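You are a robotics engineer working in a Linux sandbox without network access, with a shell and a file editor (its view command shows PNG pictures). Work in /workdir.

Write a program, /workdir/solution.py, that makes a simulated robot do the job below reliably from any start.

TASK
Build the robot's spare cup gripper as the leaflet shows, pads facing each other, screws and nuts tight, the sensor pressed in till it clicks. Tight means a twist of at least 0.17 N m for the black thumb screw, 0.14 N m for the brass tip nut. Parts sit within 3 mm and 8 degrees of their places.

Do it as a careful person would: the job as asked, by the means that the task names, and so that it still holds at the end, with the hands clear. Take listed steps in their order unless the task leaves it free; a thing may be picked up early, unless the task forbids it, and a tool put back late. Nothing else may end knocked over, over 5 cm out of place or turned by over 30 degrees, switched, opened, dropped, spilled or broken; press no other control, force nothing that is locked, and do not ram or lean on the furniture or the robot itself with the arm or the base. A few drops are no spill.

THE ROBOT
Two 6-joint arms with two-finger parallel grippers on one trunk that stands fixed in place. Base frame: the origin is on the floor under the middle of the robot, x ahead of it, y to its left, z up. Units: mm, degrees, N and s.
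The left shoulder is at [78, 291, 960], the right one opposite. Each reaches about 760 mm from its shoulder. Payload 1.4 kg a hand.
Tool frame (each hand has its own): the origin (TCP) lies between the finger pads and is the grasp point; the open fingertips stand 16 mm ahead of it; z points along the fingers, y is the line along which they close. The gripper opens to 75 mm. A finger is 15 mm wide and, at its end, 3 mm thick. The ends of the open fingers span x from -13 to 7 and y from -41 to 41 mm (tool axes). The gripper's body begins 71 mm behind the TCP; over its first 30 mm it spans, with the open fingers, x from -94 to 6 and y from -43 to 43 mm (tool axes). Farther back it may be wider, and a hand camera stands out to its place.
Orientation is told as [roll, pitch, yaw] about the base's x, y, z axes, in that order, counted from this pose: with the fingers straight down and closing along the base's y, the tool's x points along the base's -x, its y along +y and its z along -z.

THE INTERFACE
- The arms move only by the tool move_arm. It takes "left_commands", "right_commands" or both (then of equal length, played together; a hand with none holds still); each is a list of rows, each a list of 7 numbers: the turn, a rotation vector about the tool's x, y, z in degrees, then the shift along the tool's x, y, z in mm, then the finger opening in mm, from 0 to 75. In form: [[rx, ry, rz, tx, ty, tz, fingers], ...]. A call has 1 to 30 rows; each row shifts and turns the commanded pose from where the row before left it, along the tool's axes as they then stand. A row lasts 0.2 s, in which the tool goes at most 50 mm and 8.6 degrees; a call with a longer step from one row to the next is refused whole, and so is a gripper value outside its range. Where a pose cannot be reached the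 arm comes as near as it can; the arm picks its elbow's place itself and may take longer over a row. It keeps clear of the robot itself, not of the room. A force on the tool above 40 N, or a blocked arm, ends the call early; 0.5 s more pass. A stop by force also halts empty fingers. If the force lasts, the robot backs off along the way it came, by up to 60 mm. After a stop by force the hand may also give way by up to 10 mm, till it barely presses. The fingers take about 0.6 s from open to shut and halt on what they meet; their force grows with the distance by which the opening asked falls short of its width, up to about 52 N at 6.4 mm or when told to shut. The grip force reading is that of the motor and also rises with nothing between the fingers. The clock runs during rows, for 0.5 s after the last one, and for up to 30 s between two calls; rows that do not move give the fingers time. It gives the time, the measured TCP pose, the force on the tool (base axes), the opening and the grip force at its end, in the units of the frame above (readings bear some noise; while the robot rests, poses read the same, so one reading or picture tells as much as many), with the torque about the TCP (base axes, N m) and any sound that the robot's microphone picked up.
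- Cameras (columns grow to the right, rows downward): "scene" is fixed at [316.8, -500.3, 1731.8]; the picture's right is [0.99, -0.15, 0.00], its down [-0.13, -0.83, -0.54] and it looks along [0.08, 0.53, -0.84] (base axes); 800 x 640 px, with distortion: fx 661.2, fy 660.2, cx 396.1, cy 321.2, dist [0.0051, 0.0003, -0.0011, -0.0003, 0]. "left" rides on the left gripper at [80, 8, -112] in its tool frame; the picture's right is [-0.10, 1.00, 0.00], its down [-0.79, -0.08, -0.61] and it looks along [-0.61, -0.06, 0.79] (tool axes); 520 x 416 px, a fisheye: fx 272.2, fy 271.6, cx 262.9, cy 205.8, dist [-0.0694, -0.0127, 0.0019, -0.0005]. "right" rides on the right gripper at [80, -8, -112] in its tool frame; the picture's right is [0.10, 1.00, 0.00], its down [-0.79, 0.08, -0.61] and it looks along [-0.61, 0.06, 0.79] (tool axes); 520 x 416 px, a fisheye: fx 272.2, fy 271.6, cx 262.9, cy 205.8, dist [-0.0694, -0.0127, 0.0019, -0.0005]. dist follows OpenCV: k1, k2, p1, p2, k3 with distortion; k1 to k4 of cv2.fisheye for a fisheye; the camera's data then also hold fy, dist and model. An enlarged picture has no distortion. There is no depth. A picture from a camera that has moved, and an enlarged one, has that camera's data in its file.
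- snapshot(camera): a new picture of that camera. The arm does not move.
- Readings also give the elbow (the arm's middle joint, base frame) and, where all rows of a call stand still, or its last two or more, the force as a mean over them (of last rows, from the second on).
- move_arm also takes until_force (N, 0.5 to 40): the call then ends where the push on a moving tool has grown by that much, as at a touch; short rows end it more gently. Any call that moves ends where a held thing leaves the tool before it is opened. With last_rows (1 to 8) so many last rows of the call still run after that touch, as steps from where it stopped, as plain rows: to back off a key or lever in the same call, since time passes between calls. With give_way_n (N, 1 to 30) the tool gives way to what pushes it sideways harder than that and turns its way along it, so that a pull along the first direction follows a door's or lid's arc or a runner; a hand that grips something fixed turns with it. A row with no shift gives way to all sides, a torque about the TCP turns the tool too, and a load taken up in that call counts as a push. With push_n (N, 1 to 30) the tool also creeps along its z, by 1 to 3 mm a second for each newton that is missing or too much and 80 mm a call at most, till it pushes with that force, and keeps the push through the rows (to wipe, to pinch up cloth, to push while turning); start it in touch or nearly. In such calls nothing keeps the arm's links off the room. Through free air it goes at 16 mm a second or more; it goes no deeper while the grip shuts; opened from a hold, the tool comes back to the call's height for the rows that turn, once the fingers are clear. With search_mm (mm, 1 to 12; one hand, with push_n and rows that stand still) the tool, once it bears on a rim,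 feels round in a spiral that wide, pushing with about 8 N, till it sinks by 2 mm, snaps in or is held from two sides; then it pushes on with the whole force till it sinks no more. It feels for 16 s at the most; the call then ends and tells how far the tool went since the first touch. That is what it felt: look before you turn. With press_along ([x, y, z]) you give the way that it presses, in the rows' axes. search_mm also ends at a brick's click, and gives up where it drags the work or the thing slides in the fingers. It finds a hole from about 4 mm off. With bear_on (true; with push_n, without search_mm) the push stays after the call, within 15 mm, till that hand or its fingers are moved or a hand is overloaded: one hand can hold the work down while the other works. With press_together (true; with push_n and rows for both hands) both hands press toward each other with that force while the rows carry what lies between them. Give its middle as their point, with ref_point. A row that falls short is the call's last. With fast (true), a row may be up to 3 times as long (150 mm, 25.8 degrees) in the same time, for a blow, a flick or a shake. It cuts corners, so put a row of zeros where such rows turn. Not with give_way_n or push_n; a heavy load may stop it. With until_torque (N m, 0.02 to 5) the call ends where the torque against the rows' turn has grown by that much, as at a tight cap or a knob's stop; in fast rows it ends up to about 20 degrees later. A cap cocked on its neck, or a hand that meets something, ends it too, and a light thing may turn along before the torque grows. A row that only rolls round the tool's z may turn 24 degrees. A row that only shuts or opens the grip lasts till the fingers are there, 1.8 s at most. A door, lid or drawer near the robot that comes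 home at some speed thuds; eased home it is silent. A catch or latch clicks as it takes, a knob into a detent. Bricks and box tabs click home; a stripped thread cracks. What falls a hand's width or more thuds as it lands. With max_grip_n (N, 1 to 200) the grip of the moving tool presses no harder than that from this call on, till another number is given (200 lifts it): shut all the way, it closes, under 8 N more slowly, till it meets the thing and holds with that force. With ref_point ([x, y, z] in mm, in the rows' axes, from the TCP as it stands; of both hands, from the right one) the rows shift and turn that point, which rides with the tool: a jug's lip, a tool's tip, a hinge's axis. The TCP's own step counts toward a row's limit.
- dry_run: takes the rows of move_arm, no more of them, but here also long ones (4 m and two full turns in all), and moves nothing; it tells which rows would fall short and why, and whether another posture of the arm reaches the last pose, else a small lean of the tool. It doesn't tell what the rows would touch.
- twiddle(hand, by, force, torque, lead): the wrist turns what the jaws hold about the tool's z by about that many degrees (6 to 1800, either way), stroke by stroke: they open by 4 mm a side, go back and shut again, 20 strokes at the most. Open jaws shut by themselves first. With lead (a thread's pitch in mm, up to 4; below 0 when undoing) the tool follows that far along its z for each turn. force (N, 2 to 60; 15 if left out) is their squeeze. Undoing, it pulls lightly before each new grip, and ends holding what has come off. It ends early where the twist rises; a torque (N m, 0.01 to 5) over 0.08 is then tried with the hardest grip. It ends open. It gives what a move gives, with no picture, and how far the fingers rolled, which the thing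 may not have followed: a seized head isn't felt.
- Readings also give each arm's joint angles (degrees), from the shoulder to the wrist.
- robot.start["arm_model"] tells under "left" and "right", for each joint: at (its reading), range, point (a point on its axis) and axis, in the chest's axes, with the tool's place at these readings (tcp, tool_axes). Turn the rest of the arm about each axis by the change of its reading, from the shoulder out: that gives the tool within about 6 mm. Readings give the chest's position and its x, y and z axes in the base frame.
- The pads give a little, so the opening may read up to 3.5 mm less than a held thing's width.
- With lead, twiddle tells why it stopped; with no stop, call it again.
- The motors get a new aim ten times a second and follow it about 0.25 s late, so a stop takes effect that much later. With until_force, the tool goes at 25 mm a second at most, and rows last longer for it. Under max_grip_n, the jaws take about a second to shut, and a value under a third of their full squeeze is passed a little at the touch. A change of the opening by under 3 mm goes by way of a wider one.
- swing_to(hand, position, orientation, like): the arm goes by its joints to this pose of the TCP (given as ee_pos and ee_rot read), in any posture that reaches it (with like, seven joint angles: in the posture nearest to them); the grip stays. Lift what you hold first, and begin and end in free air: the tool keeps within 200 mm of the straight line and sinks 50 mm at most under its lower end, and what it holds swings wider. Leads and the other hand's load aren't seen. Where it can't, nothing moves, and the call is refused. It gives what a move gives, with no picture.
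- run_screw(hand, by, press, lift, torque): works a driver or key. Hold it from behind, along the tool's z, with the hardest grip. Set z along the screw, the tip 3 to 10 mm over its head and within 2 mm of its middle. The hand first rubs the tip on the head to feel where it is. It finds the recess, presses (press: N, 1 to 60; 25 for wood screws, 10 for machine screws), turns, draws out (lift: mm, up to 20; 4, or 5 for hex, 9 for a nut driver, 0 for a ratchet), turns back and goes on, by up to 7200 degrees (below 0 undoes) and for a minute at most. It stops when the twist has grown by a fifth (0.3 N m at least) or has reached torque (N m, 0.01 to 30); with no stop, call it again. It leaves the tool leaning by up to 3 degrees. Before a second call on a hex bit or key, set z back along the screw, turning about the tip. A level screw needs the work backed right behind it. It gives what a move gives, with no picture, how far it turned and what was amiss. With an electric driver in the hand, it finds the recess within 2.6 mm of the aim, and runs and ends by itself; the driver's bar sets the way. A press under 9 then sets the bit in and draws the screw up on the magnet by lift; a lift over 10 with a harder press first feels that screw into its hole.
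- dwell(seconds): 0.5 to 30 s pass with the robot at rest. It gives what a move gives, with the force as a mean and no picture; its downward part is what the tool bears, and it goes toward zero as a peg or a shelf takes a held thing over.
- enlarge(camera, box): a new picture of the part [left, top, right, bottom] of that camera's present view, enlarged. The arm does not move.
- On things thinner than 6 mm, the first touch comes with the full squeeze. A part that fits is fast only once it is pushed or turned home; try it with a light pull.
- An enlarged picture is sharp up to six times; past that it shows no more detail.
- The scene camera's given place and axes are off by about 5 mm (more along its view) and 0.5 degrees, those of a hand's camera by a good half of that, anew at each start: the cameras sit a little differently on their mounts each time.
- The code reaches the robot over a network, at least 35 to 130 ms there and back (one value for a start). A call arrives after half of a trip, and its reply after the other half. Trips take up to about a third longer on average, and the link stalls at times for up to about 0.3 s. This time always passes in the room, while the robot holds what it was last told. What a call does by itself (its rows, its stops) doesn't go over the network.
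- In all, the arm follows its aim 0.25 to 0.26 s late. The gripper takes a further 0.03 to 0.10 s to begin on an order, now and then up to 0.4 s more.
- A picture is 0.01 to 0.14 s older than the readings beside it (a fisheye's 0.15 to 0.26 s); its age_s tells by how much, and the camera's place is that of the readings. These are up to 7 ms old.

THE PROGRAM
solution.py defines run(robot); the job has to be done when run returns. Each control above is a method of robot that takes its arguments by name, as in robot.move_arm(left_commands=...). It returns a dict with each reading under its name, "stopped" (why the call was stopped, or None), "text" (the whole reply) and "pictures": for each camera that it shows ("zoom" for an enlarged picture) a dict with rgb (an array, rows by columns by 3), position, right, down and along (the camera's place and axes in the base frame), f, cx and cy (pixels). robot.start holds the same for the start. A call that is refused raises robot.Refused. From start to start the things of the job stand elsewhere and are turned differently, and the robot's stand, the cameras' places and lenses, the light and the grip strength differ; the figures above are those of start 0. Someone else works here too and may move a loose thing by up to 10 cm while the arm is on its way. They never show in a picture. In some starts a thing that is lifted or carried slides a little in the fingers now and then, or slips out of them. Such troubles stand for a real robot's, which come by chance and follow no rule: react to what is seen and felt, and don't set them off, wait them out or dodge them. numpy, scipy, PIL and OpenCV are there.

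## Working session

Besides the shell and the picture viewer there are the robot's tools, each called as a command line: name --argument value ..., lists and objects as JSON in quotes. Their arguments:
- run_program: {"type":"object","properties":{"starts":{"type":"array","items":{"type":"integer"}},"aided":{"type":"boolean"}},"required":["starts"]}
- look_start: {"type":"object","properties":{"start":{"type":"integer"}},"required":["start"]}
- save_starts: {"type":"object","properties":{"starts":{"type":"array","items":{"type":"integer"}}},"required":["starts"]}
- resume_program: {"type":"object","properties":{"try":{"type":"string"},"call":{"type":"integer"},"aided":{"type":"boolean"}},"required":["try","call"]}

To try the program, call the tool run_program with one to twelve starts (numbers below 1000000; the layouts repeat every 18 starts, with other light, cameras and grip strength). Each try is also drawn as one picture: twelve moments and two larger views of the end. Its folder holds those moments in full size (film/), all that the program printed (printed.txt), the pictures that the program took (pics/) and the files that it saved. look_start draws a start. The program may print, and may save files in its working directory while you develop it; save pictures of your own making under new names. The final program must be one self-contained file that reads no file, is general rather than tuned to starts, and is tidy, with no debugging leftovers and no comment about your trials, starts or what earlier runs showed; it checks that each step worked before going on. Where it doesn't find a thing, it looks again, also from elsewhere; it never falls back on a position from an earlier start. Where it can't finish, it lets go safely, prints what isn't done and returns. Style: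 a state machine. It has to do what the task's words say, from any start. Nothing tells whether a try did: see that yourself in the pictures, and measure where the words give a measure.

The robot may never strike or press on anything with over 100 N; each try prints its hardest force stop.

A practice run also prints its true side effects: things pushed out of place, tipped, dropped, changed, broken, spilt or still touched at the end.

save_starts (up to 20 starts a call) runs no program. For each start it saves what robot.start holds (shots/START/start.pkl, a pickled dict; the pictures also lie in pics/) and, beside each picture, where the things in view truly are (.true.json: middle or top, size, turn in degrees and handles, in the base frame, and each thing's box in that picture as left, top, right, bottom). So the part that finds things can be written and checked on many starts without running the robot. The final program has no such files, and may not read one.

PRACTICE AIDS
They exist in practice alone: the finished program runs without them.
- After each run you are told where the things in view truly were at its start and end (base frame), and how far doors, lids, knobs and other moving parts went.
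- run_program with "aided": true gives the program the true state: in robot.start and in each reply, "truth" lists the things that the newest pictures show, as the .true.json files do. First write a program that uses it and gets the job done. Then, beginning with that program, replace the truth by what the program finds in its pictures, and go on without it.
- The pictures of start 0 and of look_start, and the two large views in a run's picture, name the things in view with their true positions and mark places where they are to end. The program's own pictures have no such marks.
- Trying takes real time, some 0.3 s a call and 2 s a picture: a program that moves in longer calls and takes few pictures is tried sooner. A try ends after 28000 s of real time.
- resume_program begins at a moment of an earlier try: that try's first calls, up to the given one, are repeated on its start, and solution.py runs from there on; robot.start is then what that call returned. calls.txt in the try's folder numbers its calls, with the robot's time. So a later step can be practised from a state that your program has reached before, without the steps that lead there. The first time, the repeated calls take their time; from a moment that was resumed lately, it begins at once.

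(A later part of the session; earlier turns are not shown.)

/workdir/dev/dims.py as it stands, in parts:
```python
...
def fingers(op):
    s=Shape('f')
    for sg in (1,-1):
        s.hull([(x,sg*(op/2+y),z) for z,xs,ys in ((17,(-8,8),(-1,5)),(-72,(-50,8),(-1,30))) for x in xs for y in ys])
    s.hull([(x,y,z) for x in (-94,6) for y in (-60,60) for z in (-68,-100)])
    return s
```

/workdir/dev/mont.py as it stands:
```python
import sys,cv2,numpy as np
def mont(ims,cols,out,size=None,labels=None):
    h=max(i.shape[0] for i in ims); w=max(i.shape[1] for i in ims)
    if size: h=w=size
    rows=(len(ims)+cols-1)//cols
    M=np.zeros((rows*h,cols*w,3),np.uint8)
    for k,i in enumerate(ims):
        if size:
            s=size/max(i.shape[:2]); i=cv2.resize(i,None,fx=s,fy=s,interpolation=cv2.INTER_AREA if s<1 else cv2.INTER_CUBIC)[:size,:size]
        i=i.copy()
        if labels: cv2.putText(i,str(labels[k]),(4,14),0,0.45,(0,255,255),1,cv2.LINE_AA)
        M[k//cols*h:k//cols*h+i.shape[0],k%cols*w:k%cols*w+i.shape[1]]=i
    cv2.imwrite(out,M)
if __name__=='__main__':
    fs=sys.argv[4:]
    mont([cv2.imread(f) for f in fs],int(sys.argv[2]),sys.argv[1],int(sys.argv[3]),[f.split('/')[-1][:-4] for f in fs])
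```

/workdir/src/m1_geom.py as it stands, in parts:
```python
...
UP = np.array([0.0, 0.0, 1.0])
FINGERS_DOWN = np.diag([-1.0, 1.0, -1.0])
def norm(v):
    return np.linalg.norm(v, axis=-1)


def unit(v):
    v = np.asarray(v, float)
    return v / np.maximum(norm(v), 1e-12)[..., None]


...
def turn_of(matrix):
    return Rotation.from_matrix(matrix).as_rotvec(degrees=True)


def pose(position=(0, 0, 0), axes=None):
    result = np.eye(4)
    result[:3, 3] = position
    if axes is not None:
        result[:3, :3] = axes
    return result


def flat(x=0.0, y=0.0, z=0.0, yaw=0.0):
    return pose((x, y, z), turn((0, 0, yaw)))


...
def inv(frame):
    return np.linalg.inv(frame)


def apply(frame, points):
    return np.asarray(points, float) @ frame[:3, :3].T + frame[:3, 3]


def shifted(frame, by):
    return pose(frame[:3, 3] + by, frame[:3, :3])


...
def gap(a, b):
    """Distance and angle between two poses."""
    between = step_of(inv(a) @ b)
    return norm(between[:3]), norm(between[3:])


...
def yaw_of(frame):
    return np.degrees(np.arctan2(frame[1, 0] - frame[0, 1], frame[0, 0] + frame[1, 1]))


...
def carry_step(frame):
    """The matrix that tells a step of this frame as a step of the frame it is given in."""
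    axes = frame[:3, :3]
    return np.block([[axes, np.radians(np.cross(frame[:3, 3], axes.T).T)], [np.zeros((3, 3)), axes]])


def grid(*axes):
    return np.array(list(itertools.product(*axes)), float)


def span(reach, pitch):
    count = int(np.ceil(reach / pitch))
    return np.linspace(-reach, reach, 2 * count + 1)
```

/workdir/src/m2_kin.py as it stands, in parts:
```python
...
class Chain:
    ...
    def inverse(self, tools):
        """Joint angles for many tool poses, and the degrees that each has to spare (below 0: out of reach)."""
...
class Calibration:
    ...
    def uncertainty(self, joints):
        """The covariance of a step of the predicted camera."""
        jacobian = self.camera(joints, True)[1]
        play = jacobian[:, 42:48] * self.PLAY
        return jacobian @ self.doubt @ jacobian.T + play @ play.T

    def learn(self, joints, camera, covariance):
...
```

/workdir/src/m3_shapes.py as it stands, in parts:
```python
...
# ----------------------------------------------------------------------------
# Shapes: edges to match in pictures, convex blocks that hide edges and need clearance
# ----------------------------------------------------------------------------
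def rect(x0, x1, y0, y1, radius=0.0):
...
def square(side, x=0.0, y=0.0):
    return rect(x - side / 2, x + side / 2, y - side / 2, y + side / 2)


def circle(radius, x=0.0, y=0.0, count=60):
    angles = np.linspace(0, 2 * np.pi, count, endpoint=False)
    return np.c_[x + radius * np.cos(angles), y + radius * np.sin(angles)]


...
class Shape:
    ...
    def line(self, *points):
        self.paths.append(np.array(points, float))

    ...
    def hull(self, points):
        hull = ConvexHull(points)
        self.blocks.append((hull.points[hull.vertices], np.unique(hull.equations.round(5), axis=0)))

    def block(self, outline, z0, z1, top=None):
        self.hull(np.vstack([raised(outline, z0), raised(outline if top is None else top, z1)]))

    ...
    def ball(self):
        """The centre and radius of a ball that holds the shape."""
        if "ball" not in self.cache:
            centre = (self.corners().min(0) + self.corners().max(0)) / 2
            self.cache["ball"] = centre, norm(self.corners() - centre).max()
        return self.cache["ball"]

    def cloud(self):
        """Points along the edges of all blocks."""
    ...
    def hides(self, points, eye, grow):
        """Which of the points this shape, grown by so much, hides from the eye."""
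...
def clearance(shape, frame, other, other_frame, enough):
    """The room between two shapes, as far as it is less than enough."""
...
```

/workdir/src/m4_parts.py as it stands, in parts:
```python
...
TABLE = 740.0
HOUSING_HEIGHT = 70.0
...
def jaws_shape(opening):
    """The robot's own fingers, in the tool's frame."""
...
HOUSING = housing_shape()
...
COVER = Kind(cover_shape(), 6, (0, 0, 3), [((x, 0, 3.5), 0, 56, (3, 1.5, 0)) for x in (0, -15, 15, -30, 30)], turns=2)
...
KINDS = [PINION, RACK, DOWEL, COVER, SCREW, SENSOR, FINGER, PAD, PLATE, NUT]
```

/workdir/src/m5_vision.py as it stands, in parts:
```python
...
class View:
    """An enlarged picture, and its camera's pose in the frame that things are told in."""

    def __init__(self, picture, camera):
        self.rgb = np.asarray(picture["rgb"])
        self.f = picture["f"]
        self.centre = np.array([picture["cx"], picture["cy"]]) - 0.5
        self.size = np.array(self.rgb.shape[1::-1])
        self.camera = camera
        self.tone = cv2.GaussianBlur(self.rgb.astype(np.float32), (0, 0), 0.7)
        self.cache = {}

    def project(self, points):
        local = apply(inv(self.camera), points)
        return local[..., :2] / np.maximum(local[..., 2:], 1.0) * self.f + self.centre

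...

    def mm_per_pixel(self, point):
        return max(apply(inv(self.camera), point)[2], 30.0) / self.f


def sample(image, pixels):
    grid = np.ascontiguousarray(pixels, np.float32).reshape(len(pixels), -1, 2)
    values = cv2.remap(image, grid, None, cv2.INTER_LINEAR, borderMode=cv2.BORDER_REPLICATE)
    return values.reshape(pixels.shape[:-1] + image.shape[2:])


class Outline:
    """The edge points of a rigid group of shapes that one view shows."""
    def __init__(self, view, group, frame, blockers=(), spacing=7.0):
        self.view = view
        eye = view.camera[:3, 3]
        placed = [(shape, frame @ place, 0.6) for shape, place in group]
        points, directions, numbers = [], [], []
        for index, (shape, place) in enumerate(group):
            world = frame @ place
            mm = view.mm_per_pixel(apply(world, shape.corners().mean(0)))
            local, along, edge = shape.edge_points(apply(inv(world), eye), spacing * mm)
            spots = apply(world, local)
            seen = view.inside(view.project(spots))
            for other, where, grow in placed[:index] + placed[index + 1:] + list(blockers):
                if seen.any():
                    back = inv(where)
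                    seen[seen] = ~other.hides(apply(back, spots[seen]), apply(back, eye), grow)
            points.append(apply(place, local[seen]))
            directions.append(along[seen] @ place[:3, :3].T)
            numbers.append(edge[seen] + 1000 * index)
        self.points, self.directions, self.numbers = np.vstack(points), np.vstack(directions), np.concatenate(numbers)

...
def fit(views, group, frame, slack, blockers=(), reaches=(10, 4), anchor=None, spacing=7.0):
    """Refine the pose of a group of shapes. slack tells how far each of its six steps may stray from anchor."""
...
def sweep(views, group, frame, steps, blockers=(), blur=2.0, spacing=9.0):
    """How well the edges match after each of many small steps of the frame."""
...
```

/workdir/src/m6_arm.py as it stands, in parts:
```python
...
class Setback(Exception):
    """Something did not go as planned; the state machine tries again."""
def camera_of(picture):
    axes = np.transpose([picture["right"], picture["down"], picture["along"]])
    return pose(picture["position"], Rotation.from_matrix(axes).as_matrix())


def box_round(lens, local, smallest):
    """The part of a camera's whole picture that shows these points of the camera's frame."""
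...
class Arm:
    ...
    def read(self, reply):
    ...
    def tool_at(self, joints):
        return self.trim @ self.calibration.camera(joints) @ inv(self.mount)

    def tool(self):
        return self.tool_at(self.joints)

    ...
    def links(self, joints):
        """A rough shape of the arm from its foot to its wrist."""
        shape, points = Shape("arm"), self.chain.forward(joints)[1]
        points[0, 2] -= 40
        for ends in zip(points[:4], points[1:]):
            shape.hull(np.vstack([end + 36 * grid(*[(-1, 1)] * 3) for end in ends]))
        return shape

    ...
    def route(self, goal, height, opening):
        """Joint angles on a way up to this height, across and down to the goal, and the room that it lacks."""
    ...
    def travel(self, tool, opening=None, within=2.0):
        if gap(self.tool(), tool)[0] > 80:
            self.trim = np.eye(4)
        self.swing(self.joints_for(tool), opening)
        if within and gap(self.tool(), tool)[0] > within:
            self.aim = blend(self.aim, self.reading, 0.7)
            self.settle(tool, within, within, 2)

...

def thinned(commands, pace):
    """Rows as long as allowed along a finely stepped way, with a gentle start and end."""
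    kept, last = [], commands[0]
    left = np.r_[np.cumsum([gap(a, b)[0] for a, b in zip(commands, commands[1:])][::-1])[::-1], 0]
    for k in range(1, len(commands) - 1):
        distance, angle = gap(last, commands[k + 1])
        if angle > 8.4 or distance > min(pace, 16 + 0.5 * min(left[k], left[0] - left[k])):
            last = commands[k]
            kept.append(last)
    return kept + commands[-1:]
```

View /workdir/view/starts1.jpg

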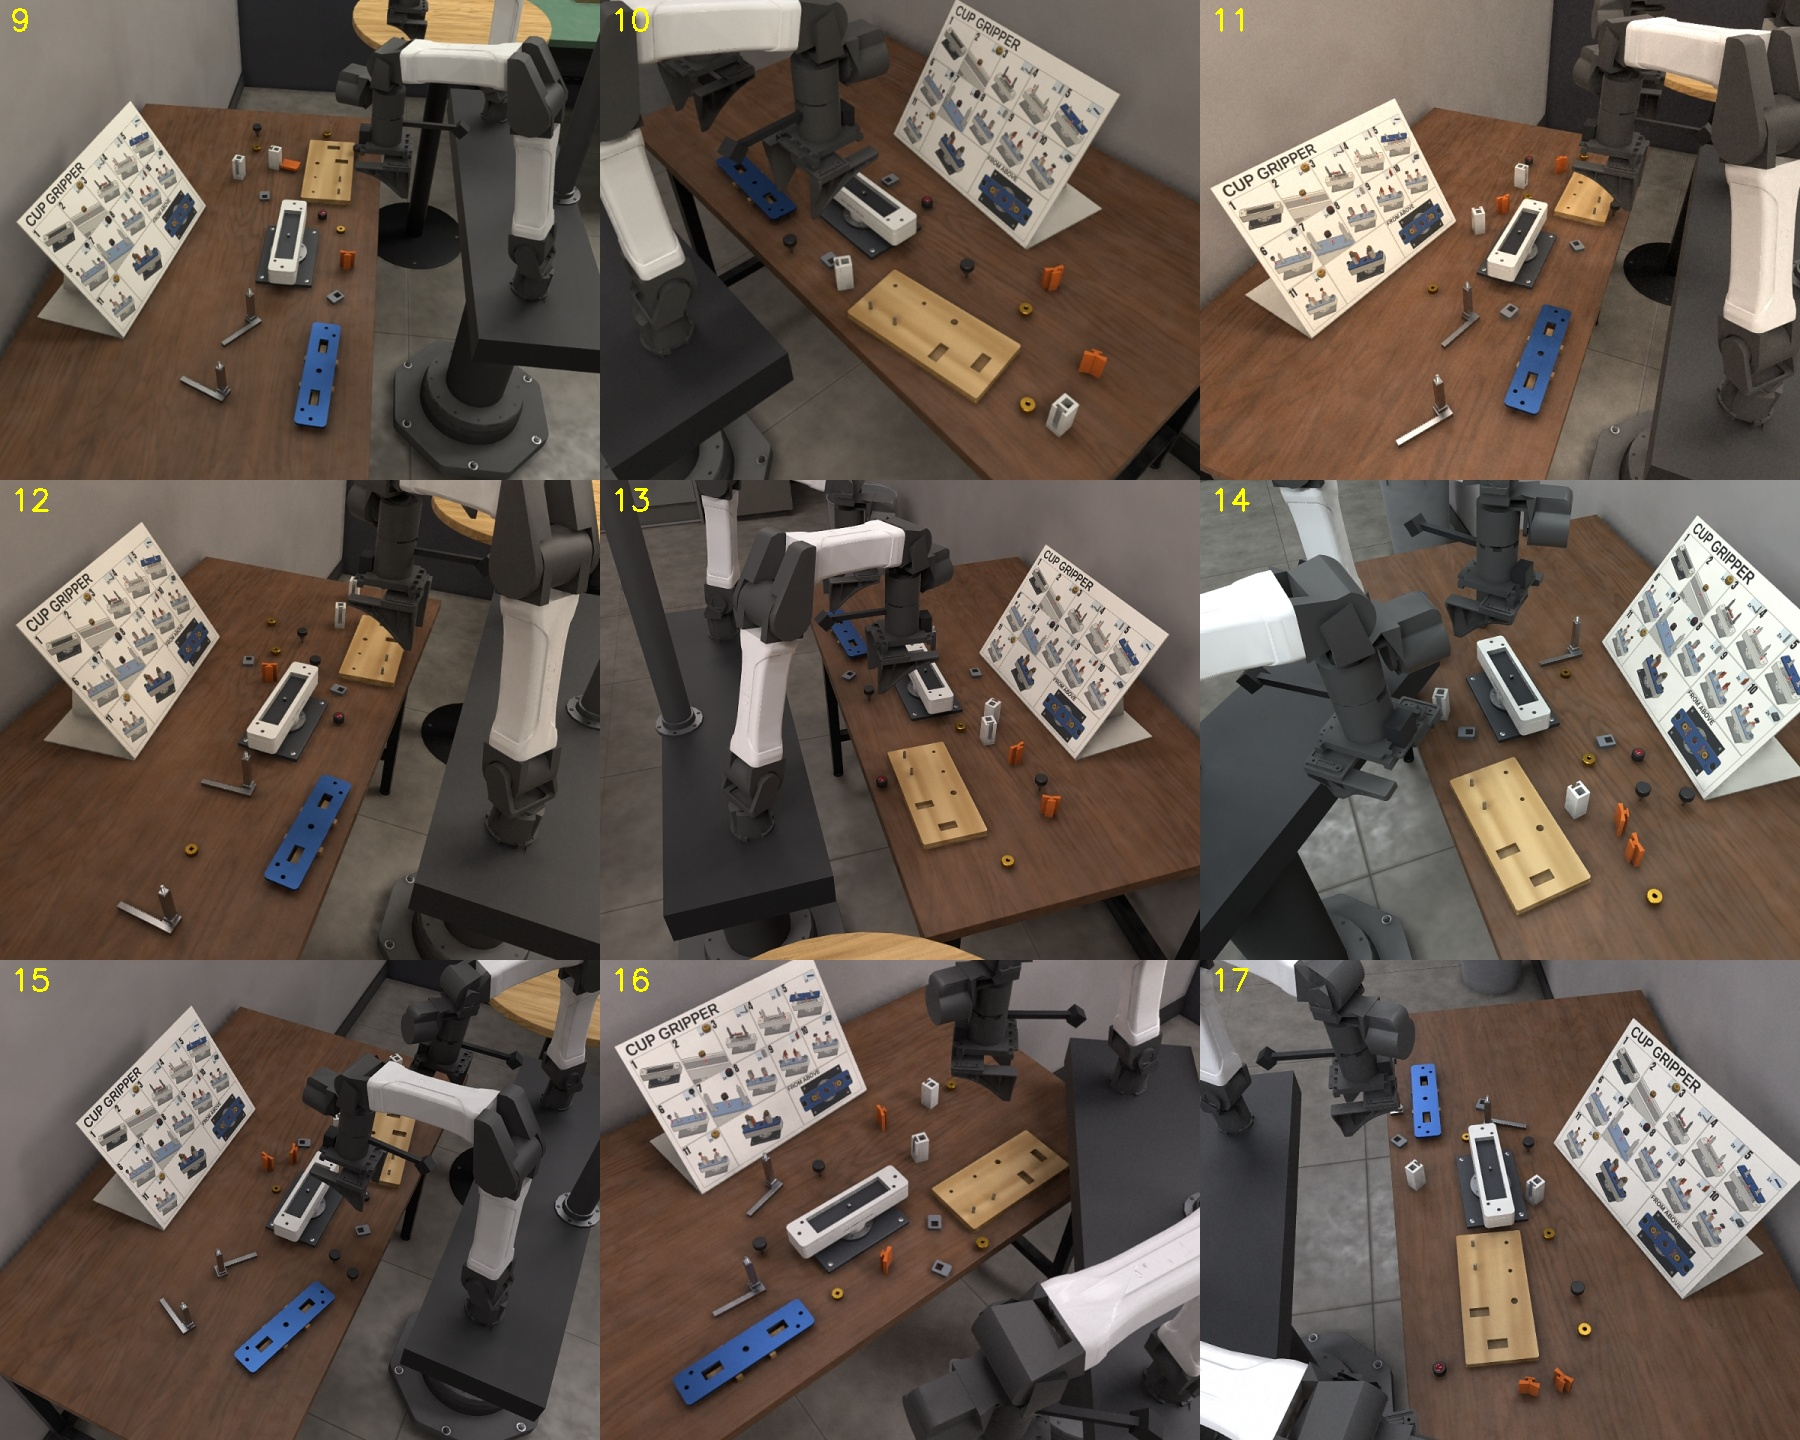

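```bash
cd /workdir && python - <<'E'
s=open('src/m5_vision.py').read()
s=s.replace('''    """An enlarged picture, and its camera's pose in the frame that things are told in."""

    def __init__(self, picture, camera):''','''    """An enlarged picture, its camera's pose, and what of the robot stands before it, told in the camera's frame."""

    def __init__(self, picture, camera, screens=()):''')
s=s.replace("        self.camera = camera\n","        self.camera, self.screens = camera, screens\n")
s=s.replace('''    def mm_per_pixel(self, point):''','''    def shows(self, points, blockers=()):
        seen, eye = self.inside(self.project(points)), self.camera[:3, 3]
        for shape, frame, grow in [(s, self.camera @ place, g) for s, place, g in self.screens] + list(blockers):
            seen[seen] = ~hidden(points[seen], eye, shape, frame, grow)
        return seen

    def mm_per_pixel(self, point):''')
s=s.replace('''            seen = view.inside(view.project(spots))
            for other, where, grow in placed[:index] + placed[index + 1:] + list(blockers):
                if seen.any():
                    back = inv(where)
                    seen[seen] = ~other.hides(apply(back, spots[seen]), apply(back, eye), grow)
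''','''            seen = view.shows(spots, placed[:index] + placed[index + 1:] + list(blockers))
''')
s=s.replace("mm = view.mm_per_pixel(apply(world, shape.corners().mean(0)))","mm = view.mm_per_pixel(apply(world, shape.ball()[0]))")
s+='''

def search(views, group, frames, reach, slack, blockers=(), level=True, keep=2):
    """Fit a group that lies within reach of one of the frames: on their level, or else across the first view."""
    mm = views[0].mm_per_pixel(frames[0][:3, 3])
    blur = int(np.clip(reach / mm / 18, 2, 6)) * 2
    offsets = span(reach, 0.8 * blur * mm)
    shifts = grid(offsets, offsets, (0,)) @ (np.eye(3) if level else views[0].camera[:3, :3].T)
    guesses = []
    for frame in frames:
        steps = np.c_[shifts @ frame[:3, :3], 0 * shifts]
        scores = sweep(views[:1], group, frame, steps, blockers, blur)
        for _ in range(keep):
            best = scores.argmax()
            guesses.append((scores[best], shifted(frame, shifts[best])))
            scores[norm(shifts - shifts[best]) < 2.5 * blur * mm] = -1
    guesses.sort(key=lambda guess: -guess[0])
    fits = [fit(views, group, frame, slack, blockers, (2.2 * blur, 1.1 * blur, 3)) for _, frame in guesses[:keep]]
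    return max(fits, key=lambda found: found.score)


def slack_about(frame, pivot, slack):
    """The stiffness of a frame that may stray by slack along and about the axes of pivot."""
    carried = carry_step(inv(pivot) @ frame)
    return carried.T @ np.diag(1 / np.square(slack)) @ carried


def plan_view(view, frame, xs, ys):
    """The picture laid onto the xy plane of a frame: rows follow xs, columns ys."""
    points = apply(frame, np.stack(np.meshgrid(xs, ys, [0.0], indexing="ij"), -1)[:, :, 0])
    pixels = view.project(points)
    return sample(view.tone, pixels), view.inside(pixels)
'''
s=s.replace('''def sample(image, pixels):
    grid = np.ascontiguousarray(pixels, np.float32).reshape(len(pixels), -1, 2)
    values = cv2.remap(image, grid,''','''def sample(image, pixels):
    spots = np.ascontiguousarray(pixels, np.float32).reshape(len(pixels), -1, 2)
    values = cv2.remap(image, spots,''')
open('src/m5_vision.py','w').write(s)
s=open('src/m3_shapes.py').read()
s+='''

def hidden(points, eye, shape, frame, grow=0.0):
    """Which of the points a placed shape hides from the eye."""
    centre, radius = shape.ball()
    result = np.zeros(len(points), bool)
    rays, towards = unit(points - eye), apply(frame, centre) - eye
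    near = towards @ towards - np.maximum(rays @ towards, 0) ** 2 < (radius + grow) ** 2
    if near.any():
        back = inv(frame)
        result[near] = shape.hides(apply(back, points[near]), apply(back, eye), grow)
    return result
'''
open('src/m3_shapes.py','w').write(s)
s=open('src/m1_geom.py').read()
s=s.replace('''    return np.array(list(itertools.product(*axes)), float)''','''    return np.stack(np.meshgrid(*axes, indexing="ij"), -1).reshape(-1, len(axes)).astype(float)''')
s+='''

def turns(vectors):
    """Many turns at once, as poses."""
    result = np.tile(np.eye(4), (len(vectors), 1, 1))
    result[:, :3, :3] = Rotation.from_rotvec(vectors, degrees=True).as_matrix()
    return result
'''
open('src/m1_geom.py','w').write(s)
s=open('src/m6_arm.py').read()
s=s.replace('''

def thinned(''','''
    def viewpoints(self, target, distances, slants):
        """Tool poses within reach, and their joint angles, from which the camera sees a point past the fingers."""
        heading = np.degrees(np.arctan2(*(target - self.chain.base)[1::-1]))
        lean, swing, roll, distance, slant = grid(np.arange(-30, 76, 15), span(40, 20), span(100, 25), distances, slants).T
        tools = (flat(yaw=heading) @ turns(np.outer(lean, (0, -1, 0))) @ turns(np.outer(swing, (1, 0, 0)))
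                 @ turns(np.outer(roll, UP)) @ pose(axes=FINGERS_DOWN))
        seen = self.mount[:3, 3] + distance[:, None] * turns(np.outer(slant, (0, -1, 0)))[:, :3, 2]
        tools[:, :3, 3] = target - np.einsum("nij,nj->ni", tools[:, :3, :3], seen)
        joints, spare = self.chain.inverse(tools)
        usable = (spare > 7) & (joints[:, 2] > 42)
        return tools[usable], joints[usable]


def thinned(''')
open('src/m6_arm.py','w').write(s)
E
cat > src/m7_cell.py <<'E'
from m6_arm import *


# ----------------------------------------------------------------------------
# The work cell: what stands where. Everything is told relative to the housing as it was first found.
# ----------------------------------------------------------------------------

FREE = np.array([30.0, 30, 30, 10, 10, 10])


class Part:
    def __init__(self, kind, frame):
        self.kind, self.frame = kind, frame
        self.seat = None

    def centre(self):
        return apply(self.frame, self.kind.shape.ball()[0])

    def corners(self):
        return apply(self.frame, self.kind.shape.corners())


def platform_shape():
    shape = Shape("platform")
    shape.block(rect(-110, 150, -420, 420), 820, 893)
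    shape.block(circle(30, -40, count=8), 893, 1500)
    return shape


class Cell:
    def __init__(self, robot):
        self.robot = robot
        self.arms = [Arm(self, side) for side in ("left", "right")]
        self.lens = robot.start["pictures"]["scene"]
        self.eye = camera_of(self.lens)
        self.housing = None
        self.fixtures = {"platform": (platform_shape(), np.eye(4))}
        self.parts = []
        self.working = None
        self.heard = ""

    def call(self, name, **arguments):
        reply = getattr(self.robot, name)(**arguments)
        for arm in self.arms:
            if arm.side + "_ee_pos" in reply:
                arm.read(reply)
        self.heard += " ".join(line for line in reply["text"].lower().splitlines() if line.startswith("sound"))
        return reply

    def standing(self, *left_out):
        """The shape and pose of everything that is not in a hand."""
        left_out += tuple(arm.held for arm in self.arms)
        return list(self.fixtures.values()) + [(part.kind.shape, part.frame) for part in self.parts if part not in left_out]

    def room(self, solids, enough, *left_out):
        room, things = enough, self.standing(*left_out)
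        centres = np.array([apply(frame, shape.ball()[0]) for shape, frame in things])
        radii = np.array([shape.ball()[1] for shape, _ in things])
        for shape, frame in solids:
            room = min(room, apply(frame, shape.corners())[:, 2].min() - TABLE)
            centre, radius = shape.ball()
            for k in np.flatnonzero(norm(centres - apply(frame, centre)) < radii + radius + room):
                room = min(room, clearance(shape, frame, *things[k], max(room, 1.0)))
        return room

    def blockers(self, *left_out):
        held = [(arm.held.kind.shape, arm.tool() @ arm.grasp, 1.5) for arm in self.arms if arm.held and arm.held not in left_out]
        return held + [(shape, frame, 0.0) for shape, frame in self.standing(*left_out)]

    def scene_view(self, points=None, margin=8.0):
        box = [0, 0, *np.shape(self.lens["rgb"])[1::-1]]
        if points is not None:
            local = apply(inv(self.eye), points)
            local = np.vstack([local + corner for corner in grid((-margin, margin), (-margin, margin), (0,))])
            box = box_round(self.lens, local, np.array(box[2:]) / 6)
        picture = self.call("enlarge", camera="scene", box=box)["pictures"]["zoom"]
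        screens = [(shape, inv(self.eye) @ frame, grow + 1) for arm in self.arms for shape, frame, grow in arm.blockers()]
        return View(picture, self.eye, screens)

    # Keeping the arms apart

    def parking(self, arm):
        """The folded posture in which an arm hides least of the table from the scene camera."""
        if self.housing is None:
            return Arm.FOLDED + (-45, 0, 0, 0, 0, 0)
        table = np.vstack([grid(span(450, 50), span(160, 40), (-HOUSING_HEIGHT,)), grid(span(120, 10), span(30, 15), (0, 80))])
        table, choices = apply(self.housing, table), []
        for heading in (-10, -35, -60, -85, -110):
            joints = Arm.FOLDED + (heading, 0, 0, 0, 0, 0)
            solids = arm.solids(arm.tool_at(joints)) + [(arm.links(joints), np.eye(4))]
            share = np.any([hidden(table, self.eye[:3, 3], *solid) for solid in solids], 0).mean()
            choices.append((share + abs(heading + 40) * 1e-4, joints))
        return min(choices, key=lambda choice: choice[0])[1]

    def park(self, arm):
        joints = self.parking(arm)
        if np.abs(joints - arm.joints).max() > 5:
            arm.swing(joints)
        arm.trim = np.eye(4)
        self.working = None

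    def make_way(self, arm):
        if self.working not in (None, arm):
            self.park(self.working)
        self.working = arm

    # Finding the housing, and the cameras from it

    def housing_guesses(self, view):
        """Places where a picture shows a bright rim round a dark pocket."""
        xs, ys, pitch = np.arange(-100, 950, 3.0), np.arange(-850, 850, 3.0), 3.0
        plan, inside = plan_view(view, flat(z=TABLE + HOUSING_HEIGHT), xs, ys)
        tone = np.log(plan.min(2) + 15).astype(np.float32)
        stencil, guesses = grid(span(120, pitch), span(120, pitch), (0,)), []
        for yaw in range(0, 180, 4):
            x, y = np.abs(apply(flat(yaw=-yaw), stencil)[:, :2]).T.reshape(2, 81, 81)
            rim, pocket = (x < 112) & (y < 27) & ((x > 79) | (y > 20)), (x < 74) & (y < 15)
            light, dark = (cv2.filter2D(tone, -1, (mask / mask.sum()).astype(np.float32)) for mask in (rim, pocket))
            uneven = cv2.filter2D(tone ** 2, -1, (rim / rim.sum()).astype(np.float32)) - light ** 2
            match = (light - dark - np.sqrt(np.abs(uneven))) * inside
            row, column = np.unravel_index(match.argmax(), match.shape)
            guesses.append((match.max(), flat(xs[row], ys[column], TABLE + HOUSING_HEIGHT, yaw)))
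        guesses.sort(key=lambda guess: -guess[0])
        apart = []
        for _, frame in guesses:
            if all(gap(frame, other)[0] > 60 for other in apart):
                apart.append(frame)
        return apart[:3]

    def find_housing(self):
        group = [(HOUSING, np.eye(4))]
        for guess in self.housing_guesses(self.scene_view()):
            view = self.scene_view(apply(guess, HOUSING.corners()), 15)
            found = search([view], group, [guess @ flat(yaw=yaw) for yaw in (-2, 0, 2)], 12, (12, 12, 8, 1, 1, 3))
            if found.score > 0.55 and found.count > 150:
                level = flat(*found.frame[:2, 3], TABLE + HOUSING_HEIGHT, yaw_of(found.frame))
                self.eye = level @ inv(fit([view], group, found.frame, FREE, reaches=(3,)).frame) @ self.eye
                self.housing = level @ flat(yaw=180 * (level[:2, 1] @ level[:2, 3] > 0))
                self.fixtures["housing"] = HOUSING, self.housing
                return True
        return False

    def sight_work(self, arm, views, reach=5.0):
        """Find the hand camera from the housing in its pictures. Returns whether that worked."""
        firm = [part for part in self.parts if part.seat and part.kind is COVER]
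        group = [(HOUSING, np.eye(4))] + [(part.kind.shape, inv(self.housing) @ part.frame) for part in firm]
        blockers = [blocker for blocker in self.blockers(*firm) if blocker[0] is not HOUSING]
        camera = views[0].camera
        carried = carry_step(inv(self.housing) @ camera)
        stiffness = np.linalg.inv(carried @ arm.calibration.uncertainty(arm.joints) @ carried.T * 2)
        frames = [self.housing @ flat(yaw=yaw) for yaw in span(reach / 8, 3)] if reach > 16 else [self.housing]
        found = search(views, group, frames, reach, stiffness, blockers, level=False, keep=1 + 2 * (reach > 16))
        if found.score < 0.5 or found.count < 40:
            return False
        seen_from = self.housing @ inv(found.frame) @ camera
        carried = carry_step(inv(camera) @ found.frame)
        arm.calibration.learn(arm.joints, seen_from, carried @ np.linalg.inv(found.information + stiffness / 50) @ carried.T)
        arm.trim = seen_from @ inv(arm.calibration.camera(arm.joints))
        for view in views:
            view.camera = seen_from
        return True

    def calibrate(self, arm):
        """Look at the housing from all round, and at the arm's own fingers."""
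        target = self.housing[:3, 3]
        tools, joints = arm.viewpoints(target, (280, 360, 450, 560), (4, 16))
        eyes = (tools @ arm.mount)[:, :3, 3] - target
        usable = (tools[:, 2, 3] > TABLE + 165) & (unit(eyes)[:, 2] > 0.42)
        tools, joints, far = tools[usable], joints[usable], norm(eyes[usable])
        novelty, chosen = np.full(len(tools), 90.0), []
        while len(chosen) < 7 and novelty.max() > 0:
            best = np.argmax(novelty * (1.6 - far / 500))
            if self.room(arm.solids(tools[best]), 60) >= 60:
                chosen.append(joints[best])
                novelty = np.minimum(novelty, norm((joints - joints[best]) * (2, 1.5, 1, 1, 1, 0.6)))
            novelty[best] = 0
        finger_views = []
        while chosen:
            arm.trim = np.eye(4)
            arm.swing(chosen.pop(int(np.argmin([norm(choice - arm.joints) for choice in chosen]))), 50)
            reach = (70, 45, 30, 25)[min(len(arm.calibration.sightings), 3)]
            self.sight_work(arm, [arm.view(apply(self.housing, HOUSING.corners()), reach * 0.7)], reach)
            if len(chosen) % 2:
                finger_views.append(arm.view(apply(arm.tool(), grid((6,), (-36, 36), (-25, 18)))))
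                finger_views[-1].camera, finger_views[-1].screens = arm.mount, ()
        found = search(finger_views, [(jaws_shape(50), np.eye(4))], [np.eye(4)], 9, (3, 3, 3, 0.25, 0.25, 0.25), level=False, keep=3)
        if len(arm.calibration.sightings) < 4 or found.score < 0.4:
            raise Setback("the %s hand's camera could not be calibrated" % arm.side)
        arm.mount = inv(found.frame) @ arm.mount
        arm.calibrated = True
E
cat > dev/harness.py <<'E'
"""Dev-only logging round the program: wraps robot calls and fits."""
import sys,os,time,pickle,inspect
os.environ.setdefault('OMP_NUM_THREADS','1')
import numpy as np,cv2
np.set_printoptions(precision=2,suppress=True,linewidth=200)
LOG=None; S=dict(n=0,clock=0,pic=0,t0=time.time(),depth=0)
def log(*a):
    global LOG
    if LOG is None: LOG=open('log.txt','w')
    print('%4d %6.1f'%(S['n'],S['clock']),*a,file=LOG,flush=True)
def caller(k=2,n=3):
    out=[]; f=sys._getframe(k)
    while f and len(out)<n:
        nm=f.f_code.co_name
        if nm not in('call','play','w','<listcomp>','<genexpr>','<lambda>','run','slide','shift'): out.append(nm)
        f=f.f_back
    return '<'.join(out)
class Spy:
    def __init__(s,robot): s._r=robot; s.start=robot.start; s.Refused=robot.Refused; s.last=robot.start
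    def __getattr__(s,name):
        fn=getattr(s._r,name)
        def w(**kw):
            S['n']+=1
            try: r=fn(**kw)
            except s.Refused as e: log('REFUSED',name,e); raise
            S['clock']=r.get('clock',S['clock']); s.last=r
            if name in('enlarge','snapshot'):
                S['pic']+=1
                for p in r['pictures'].values(): p['n']=S['n']; p['cam']=kw['camera']
                return r
            h=kw.get('hand') or ('left' if 'left_commands' in kw else 'right')
            extra=[l for l in r['text'].split('\n') if l and not l.startswith(('left_','right_','chest','clock')) and 'joints allow' not in l]
            o={k:v for k,v in kw.items() if 'commands' not in k}
            log(' ',h[0],name if name!='move_arm' else len(kw[h+'_commands']),caller(2,2),np.array(r[h+'_ee_pos']),'F',np.array(r[h+'_force']),'T',np.array(r[h+'_wrist_torque']),'op',r[h+'_opening'],r[h+'_gripper_force'],o or '',' | '.join(extra))
            return r
        return w
def install(M,save=True):
    """M: list of modules sharing the names."""
    m0=M[0]; init=m0.View.__init__
    def vinit(self,picture,*a,**k): init(self,picture,*a,**k); self.n=picture.get('n',0); self.cam=picture.get('cam','?')
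    m0.View.__init__=vinit
    def wrapfit(fn,name):
        sig=inspect.signature(fn)
        def w(*a,**k):
            S['depth']+=1; t=time.time()
            try: F=fn(*a,**k)
            finally: S['depth']-=1
            if S['depth']==0 and not S.get('quiet'):
                b=sig.bind(*a,**k); b.apply_defaults(); A=b.arguments; fr=A['frame'] if 'frame' in A else min(A['frames'],key=lambda f:m0.gap(f,F.frame)[1])
                nm=A['group'][0][0].name; d=np.r_[F.frame[:3,3]-fr[:3,3],m0.turn_of(F.frame[:3,:3]@fr[:3,:3].T)]
                log('   fit',nm,caller(2,2),[(v.cam[0],v.n) for v in A['views']],'score %.2f n %d'%(F.score,F.count),'d',d,'%.2fs'%(time.time()-t))
                if save:
                    rec=dict(name=nm,who=caller(2,3),views=[dict(n=v.n,cam=v.cam,camera=v.camera,f=v.f,centre=v.centre,screens=[(s.name,p,g,s.blocks if s.name in('arm','jaws') else None) for s,p,g in v.screens],px=m0.Outline(v,A['group'],F.frame,A['blockers'],6).pixels(F.frame).astype(np.float32)) for v in A['views']],group=[(s.name,p) for s,p in A['group']],frame=F.frame,start=fr,slack=A['slack'],score=F.score,info=F.information,blockers=[(s.name,p,g) for s,p,g in A['blockers']])
                    with open('fits.pkl','ab') as f: pickle.dump(rec,f)
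            return F
        return w
    for name in('fit','search'):
        w=wrapfit(getattr(m0,name),name)
        for m in M:
            if hasattr(m,name): setattr(m,name,w)
def mods():
    import glob,importlib
    sys.path.insert(0,'/workdir/src')
    return [importlib.import_module(os.path.basename(f)[:-3]) for f in sorted(glob.glob('/workdir/src/m*.py'))][::-1]
E
cat > dev/sf.py <<'E'
"""show fits: sf.py RUN cols size n1 n2 ... (call numbers, or a:b ranges); prefix r = raw"""
import sys,pickle,glob,cv2,numpy as np
from mont import mont
def fits(run):
    out=[]
    try:
        with open(run+'/fits.pkl','rb') as f:
            while True: out.append(pickle.load(f))
    except (EOFError,FileNotFoundError,pickle.UnpicklingError): pass
    return out
def picmap(run):
    calls=[l.split() for l in open(run+'/calls.txt')]
    ns=[int(c[0]) for c in calls if c[3] in('enlarge','snapshot')]
    fs=[f for f in sorted(glob.glob(run+'/pics/*.png'),key=lambda f:int(f.split('/')[-1].split('_')[0])) if not f.split('/')[-1].startswith('000_')]
    return dict(zip(ns[len(ns)-len(fs):],fs))
def rundir(a): return sorted(glob.glob('/workdir/runs/'+a.replace('s','_start') +('' if 's' in a else '_*')))[0]
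if __name__=='__main__':
    run=rundir(sys.argv[1]); pm=picmap(run); F=fits(run); ims=[]; labs=[]
    for a in sys.argv[4:]:
        raw=a[0]=='r'; a=a.lstrip('r')
        ns=[n for n in pm if int(a.split(':')[0])<=n<=int(a.split(':')[-1])]
        for n in ns:
            im=cv2.imread(pm[n]); lab=str(n); last={}
            for r in F:
                for v in r['views']:
                    if v['n']==n: last[r['name']]=(r,v)
            for k,(r,v) in enumerate(last.values()):
                lab+=' %s %.2f'%(r['name'],r['score'])
                if not raw:
                    for p in v['px']: cv2.circle(im,(int(p[0]*16),int(p[1]*16)),14,[(0,255,0),(255,0,255),(0,255,255),(255,255,0)][k%4],-1,cv2.LINE_AA,4)
            ims.append(np.ascontiguousarray(im[::-1,::-1]) if im.shape[0]==im.shape[1] else im); labs.append(lab)
    mont(ims,int(sys.argv[2]),'/workdir/view/m.png',int(sys.argv[3]),labs)
E
cat > solution.py <<'E'
import sys; sys.path.insert(0,'/workdir/dev')
from harness import *
M=mods(); install(M); globals().update({k:v for k,v in vars(M[0]).items() if k[0]!='_'})
def run(robot):
    cell=Cell(Spy(robot)); data=dict(views=[])
    for arm in cell.arms: cell.park(arm)
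    ok=cell.find_housing(); print(ok,cell.housing[:3,3],yaw_of(cell.housing))
    wall=Shape('leaflet'); wall.hull(grid((-260,260),(-160,-400),(-70,)).tolist()+grid((-260,260),(-270,-400),(230,)).tolist()); cell.fixtures['leaflet']=wall,cell.housing
    for arm in cell.arms: cell.park(arm)
    def keep(v,tag): data['views'].append(dict(tag=tag,pic=dict(rgb=v.rgb,f=v.f,cx=v.centre[0]+.5,cy=v.centre[1]+.5),camera=v.camera,screens=v.screens))
    keep(cell.scene_view(),'all')
    for x in (-480,-300,-120,60,240,420):
        for y in (-80,100):
            try: keep(cell.scene_view(apply(cell.housing,grid((x-100,x+100),(y-100,y+100),(-70,-30))),0),'tile')
            except robot.Refused: pass
    for arm in cell.arms:
        try: cell.calibrate(arm)
        except Setback as e: print(e); continue
        print(arm.side,len(arm.calibration.sightings),S['clock'])
        for x in (-420,-220,0,200,400):
            t=apply(cell.housing,(x,0,-70)); tools,q=arm.viewpoints(t,(400,),(8,))
            if not len(tools): continue
            up=unit((tools@arm.mount)[:,:3,3]-t)[:,2]; k=np.argmax(up-abs(q[:,5])*.001-abs(q[:,4]-90)*.002)
            if up[k]<.75 or norm((t-arm.chain.base)[:2])>620 or cell.room(arm.solids(tools[k]),40)<40: continue
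            arm.travel(tools[k],75,0); keep(arm.view(apply(cell.housing,grid((x-130,x+130),(-170,170),(-70,))),0),arm.side)
    data.update(housing=cell.housing,eye=cell.eye,mounts=[a.mount for a in cell.arms],cal=[a.calibration.errors for a in cell.arms])
    pickle.dump(data,open('data.pkl','wb')); print(S['clock'],time.time()-S['t0'])
E
OMP_NUM_THREADS=1 python - <<'E'
import sys; sys.path.insert(0,'dev')
from util import *
from m7_cell import *
class R: pass
for i in list(range(21)):
    r=R(); r.start=pickle.load(open(f'shots/{i}/start.pkl','rb')); c=Cell(r); t=time.time()
    v=View(c.lens,c.eye); g=c.housing_guesses(v)
    print(i,[(x[:2,3].tolist(),round(yaw_of(x))) for x in g[:2]],round(time.time()-t,2),c.lens['dist'])
a=c.arms[0]; t=time.time(); print(a.route(c.parking(a),1000,75)[1],time.time()-t); print([len(k.shape.cloud()) for k in KINDS],len(HOUSING.cloud()),len(jaws_shape(50).cloud()))
E
```

```text
0 [([476.0, 164.0], 92), ([-100.0, -175.0], 0)] 1.45 [ 0.01  0.   -0.   -0.    0.  ]
1 [([485.0, 185.0], 92), ([416.0, -199.0], 124)] 1.43 [ 0.01  0.   -0.   -0.    0.  ]
2 [([491.0, -100.0], 88), ([266.0, 11.0], 80)] 1.49 [ 0.01  0.   -0.   -0.    0.  ]
3 [([545.0, 14.0], 44), ([146.0, -649.0], 8)] 1.3 [ 0.01  0.   -0.   -0.    0.  ]
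4 [([473.0, 203.0], 88), ([860.0, 56.0], 20)] 1.29 [ 0.01  0.   -0.   -0.    0.  ]
5 [([224.0, -214.0], 128), ([599.0, -514.0], 88)] 1.58 [ 0.01  0.   -0.   -0.    0.  ]
6 [([467.0, 89.0], 92), ([524.0, 437.0], 68)] 1.56 [ 0.01  0.   -0.   -0.    0.  ]
7 [([491.0, 11.0], 88), ([872.0, 440.0], 64)] 1.53 [ 0.01  0.   -0.   -0.    0.  ]
8 [([488.0, 194.0], 88), ([482.0, 716.0], 80)] 1.86 [ 0.01  0.   -0.   -0.    0.  ]
9 [([533.0, 149.0], 92), ([-100.0, -850.0], 84)] 1.79 [ 0.01  0.   -0.   -0.    0.  ]
10 [([254.0, -223.0], 0), ([470.0, 260.0], 12)] 1.75 [ 0.01  0.   -0.   -0.    0.  ]
11 [([494.0, 2.0], 92), ([224.0, -37.0], 40)] 1.88 [ 0.01  0.   -0.   -0.    0.  ]
12 [([473.0, 104.0], 92), ([179.0, 77.0], 84)] 1.59 [ 0.01  0.   -0.   -0.    0.  ]
13 [([617.0, 470.0], 72), ([485.0, 65.0], 88)] 1.32 [ 0.01  0.   -0.   -0.    0.  ]
14 [([305.0, 440.0], 136), ([173.0, 575.0], 0)] 1.29 [ 0.01  0.   -0.   -0.    0.  ]
15 [([266.0, 101.0], 100), ([356.0, -349.0], 0)] 1.29 [ 0.01  0.   -0.   -0.    0.  ]
16 [([551.0, 11.0], 44), ([248.0, 65.0], 140)] 1.45 [ 0.01  0.   -0.   -0.    0.  ]
17 [([533.0, 134.0], 88), ([317.0, 320.0], 16)] 1.6 [ 0.01  0.   -0.   -0.    0.  ]
18 [([488.0, 146.0], 88), ([299.0, 434.0], 0)] 1.59 [ 0.01  0.   -0.   -0.    0.  ]
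19 [([482.0, 206.0], 88), ([380.0, 695.0], 172)] 1.55 [ 0.01  0.   -0.   -0.    0.  ]
20 [([488.0, -100.0], 92), ([356.0, 659.0], 72)] 1.58 [ 0.01  0.   -0.   -0.    0.  ]
0.0 0.0234987735748291
[64, 220, 76, 488, 152, 104, 318, 142, 126, 120] 890 666
```

run_program --starts '[0,16]'

```text
start 0: the program ran to its end; ended at 92 s after 68 calls; force stops 0; side effects: none; picture: runs/010_start0/film.png
truly, at the start (base frame, mm): brass pinion middle [582.0, 383.0, 745.0], turned 159.0 degrees; blue cover middle [380.0, 412.0, 755.0], turned -108.0 degrees; jaw rack middle [506.0, 322.0, 786.0], turned -5.0 degrees; steel dowel middle [345.0, -47.0, 759.0], turned -90.0 degrees; white finger middle [602.0, -27.0, 768.0], turned -149.0 degrees; orange pad middle [590.0, -313.0, 762.0], turned 102.0 degrees; grey tip plate middle [343.0, 100.0, 744.0], turned -174.0 degrees; jaw rack middle [589.0, 526.0, 786.0], turned 101.0 degrees; steel dowel middle [344.0, -97.0, 759.0], turned -90.0 degrees; white finger middle [579.0, -192.0, 768.0], turned -102.0 degrees; orange pad middle [515.0, -313.0, 762.0], turned 151.0 degrees; grey tip plate middle [387.0, 27.0, 744.0], turned -143.0 degrees; cup sensor middle [587.0, 118.0, 750.0], turned -161.0 degrees; black thumb screw middle [589.0, 227.0, 758.0], turned 81.0 degrees; brass tip nut middle [573.0, -100.0, 747.0], turned -66.0 degrees; black thumb screw middle [472.0, -29.0, 758.0], turned 167.0 degrees
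truly, at the end (base frame, mm): brass pinion middle [582.0, 383.0, 745.0], turned 159.0 degrees; blue cover middle [380.0, 412.0, 755.0], turned -108.0 degrees; jaw rack middle [506.0, 322.0, 786.0], turned -5.0 degrees; steel dowel middle [345.0, -47.0, 759.0], turned -90.0 degrees; white finger middle [602.0, -27.0, 768.0], turned -149.0 degrees; orange pad middle [590.0, -313.0, 762.0], turned 102.0 degrees; grey tip plate middle [343.0, 100.0, 744.0], turned -174.0 degrees; jaw rack middle [589.0, 526.0, 786.0], turned 101.0 degrees; steel dowel middle [344.0, -97.0, 759.0], turned -90.0 degrees; white finger middle [579.0, -192.0, 768.0], turned -102.0 degrees; orange pad middle [515.0, -313.0, 762.0], turned 151.0 degrees; grey tip plate middle [387.0, 27.0, 744.0], turned -143.0 degrees; cup sensor middle [587.0, 118.0, 750.0], turned -161.0 degrees; black thumb screw middle [589.0, 227.0, 758.0], turned 81.0 degrees; brass tip nut middle [573.0, -100.0, 747.0], turned -66.0 degrees; black thumb screw middle [472.0, -29.0, 758.0], turned 167.0 degrees
True [476.48 165.13 810.  ] 90.67344406478948
left 7 39.8
right 7 83.1
91.8 77.8485586643219

start 16: the program ran to its end; ended at 99 s after 68 calls; force stops 0; side effects: none; picture: runs/010_start16/film.png
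truly, at the start (base frame, mm): brass pinion middle [550.0, 159.0, 745.0], turned 81.0 degrees; blue cover middle [673.0, 280.0, 755.0], turned -135.0 degrees; jaw rack middle [716.0, 185.0, 786.0], turned -139.0 degrees; steel dowel middle [332.0, -35.0, 759.0], turned -135.0 degrees; white finger middle [440.0, -328.0, 768.0], turned 143.0 degrees; orange pad middle [531.0, -251.0, 762.0], turned -151.0 degrees; grey tip plate middle [380.0, 87.0, 744.0], turned -20.0 degrees; jaw rack middle [730.0, -30.0, 786.0], turned -117.0 degrees; steel dowel middle [297.0, -71.0, 759.0], turned -135.0 degrees; white finger middle [445.0, -171.0, 768.0], turned -153.0 degrees; orange pad middle [477.0, 92.0, 762.0], turned -8.0 degrees; grey tip plate middle [401.0, -11.0, 744.0], turned 96.0 degrees; cup sensor middle [490.0, -111.0, 750.0], turned 174.0 degrees; black thumb screw middle [698.0, 90.0, 758.0], turned 161.0 degrees; brass tip nut middle [313.0, 27.0, 747.0], turned -9.0 degrees; black thumb screw middle [633.0, -99.0, 758.0], turned -111.0 degrees
truly, at the end (base frame, mm): brass pinion middle [550.0, 159.0, 745.0], turned 81.0 degrees; blue cover middle [673.0, 280.0, 755.0], turned -135.0 degrees; jaw rack middle [716.0, 185.0, 786.0], turned -139.0 degrees; steel dowel middle [332.0, -35.0, 759.0], turned -135.0 degrees; white finger middle [440.0, -328.0, 768.0], turned 143.0 degrees; orange pad middle [531.0, -251.0, 762.0], turned -151.0 degrees; grey tip plate middle [380.0, 87.0, 744.0], turned -20.0 degrees; jaw rack middle [730.0, -30.0, 786.0], turned -117.0 degrees; steel dowel middle [297.0, -71.0, 759.0], turned -135.0 degrees; white finger middle [445.0, -171.0, 768.0], turned -153.0 degrees; orange pad middle [477.0, 92.0, 762.0], turned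 -8.0 degrees; grey tip plate middle [401.0, -11.0, 744.0], turned 96.0 degrees; cup sensor middle [490.0, -111.0, 750.0], turned 174.0 degrees; black thumb screw middle [698.0, 90.0, 758.0], turned 161.0 degrees; brass tip nut middle [313.0, 27.0, 747.0], turned -9.0 degrees; black thumb screw middle [633.0, -99.0, 758.0], turned -111.0 degrees
True [551.12   8.5  810.  ] 44.79631076601974
left 7 39.3
right 7 86.0
98.5 85.11486220359802
```

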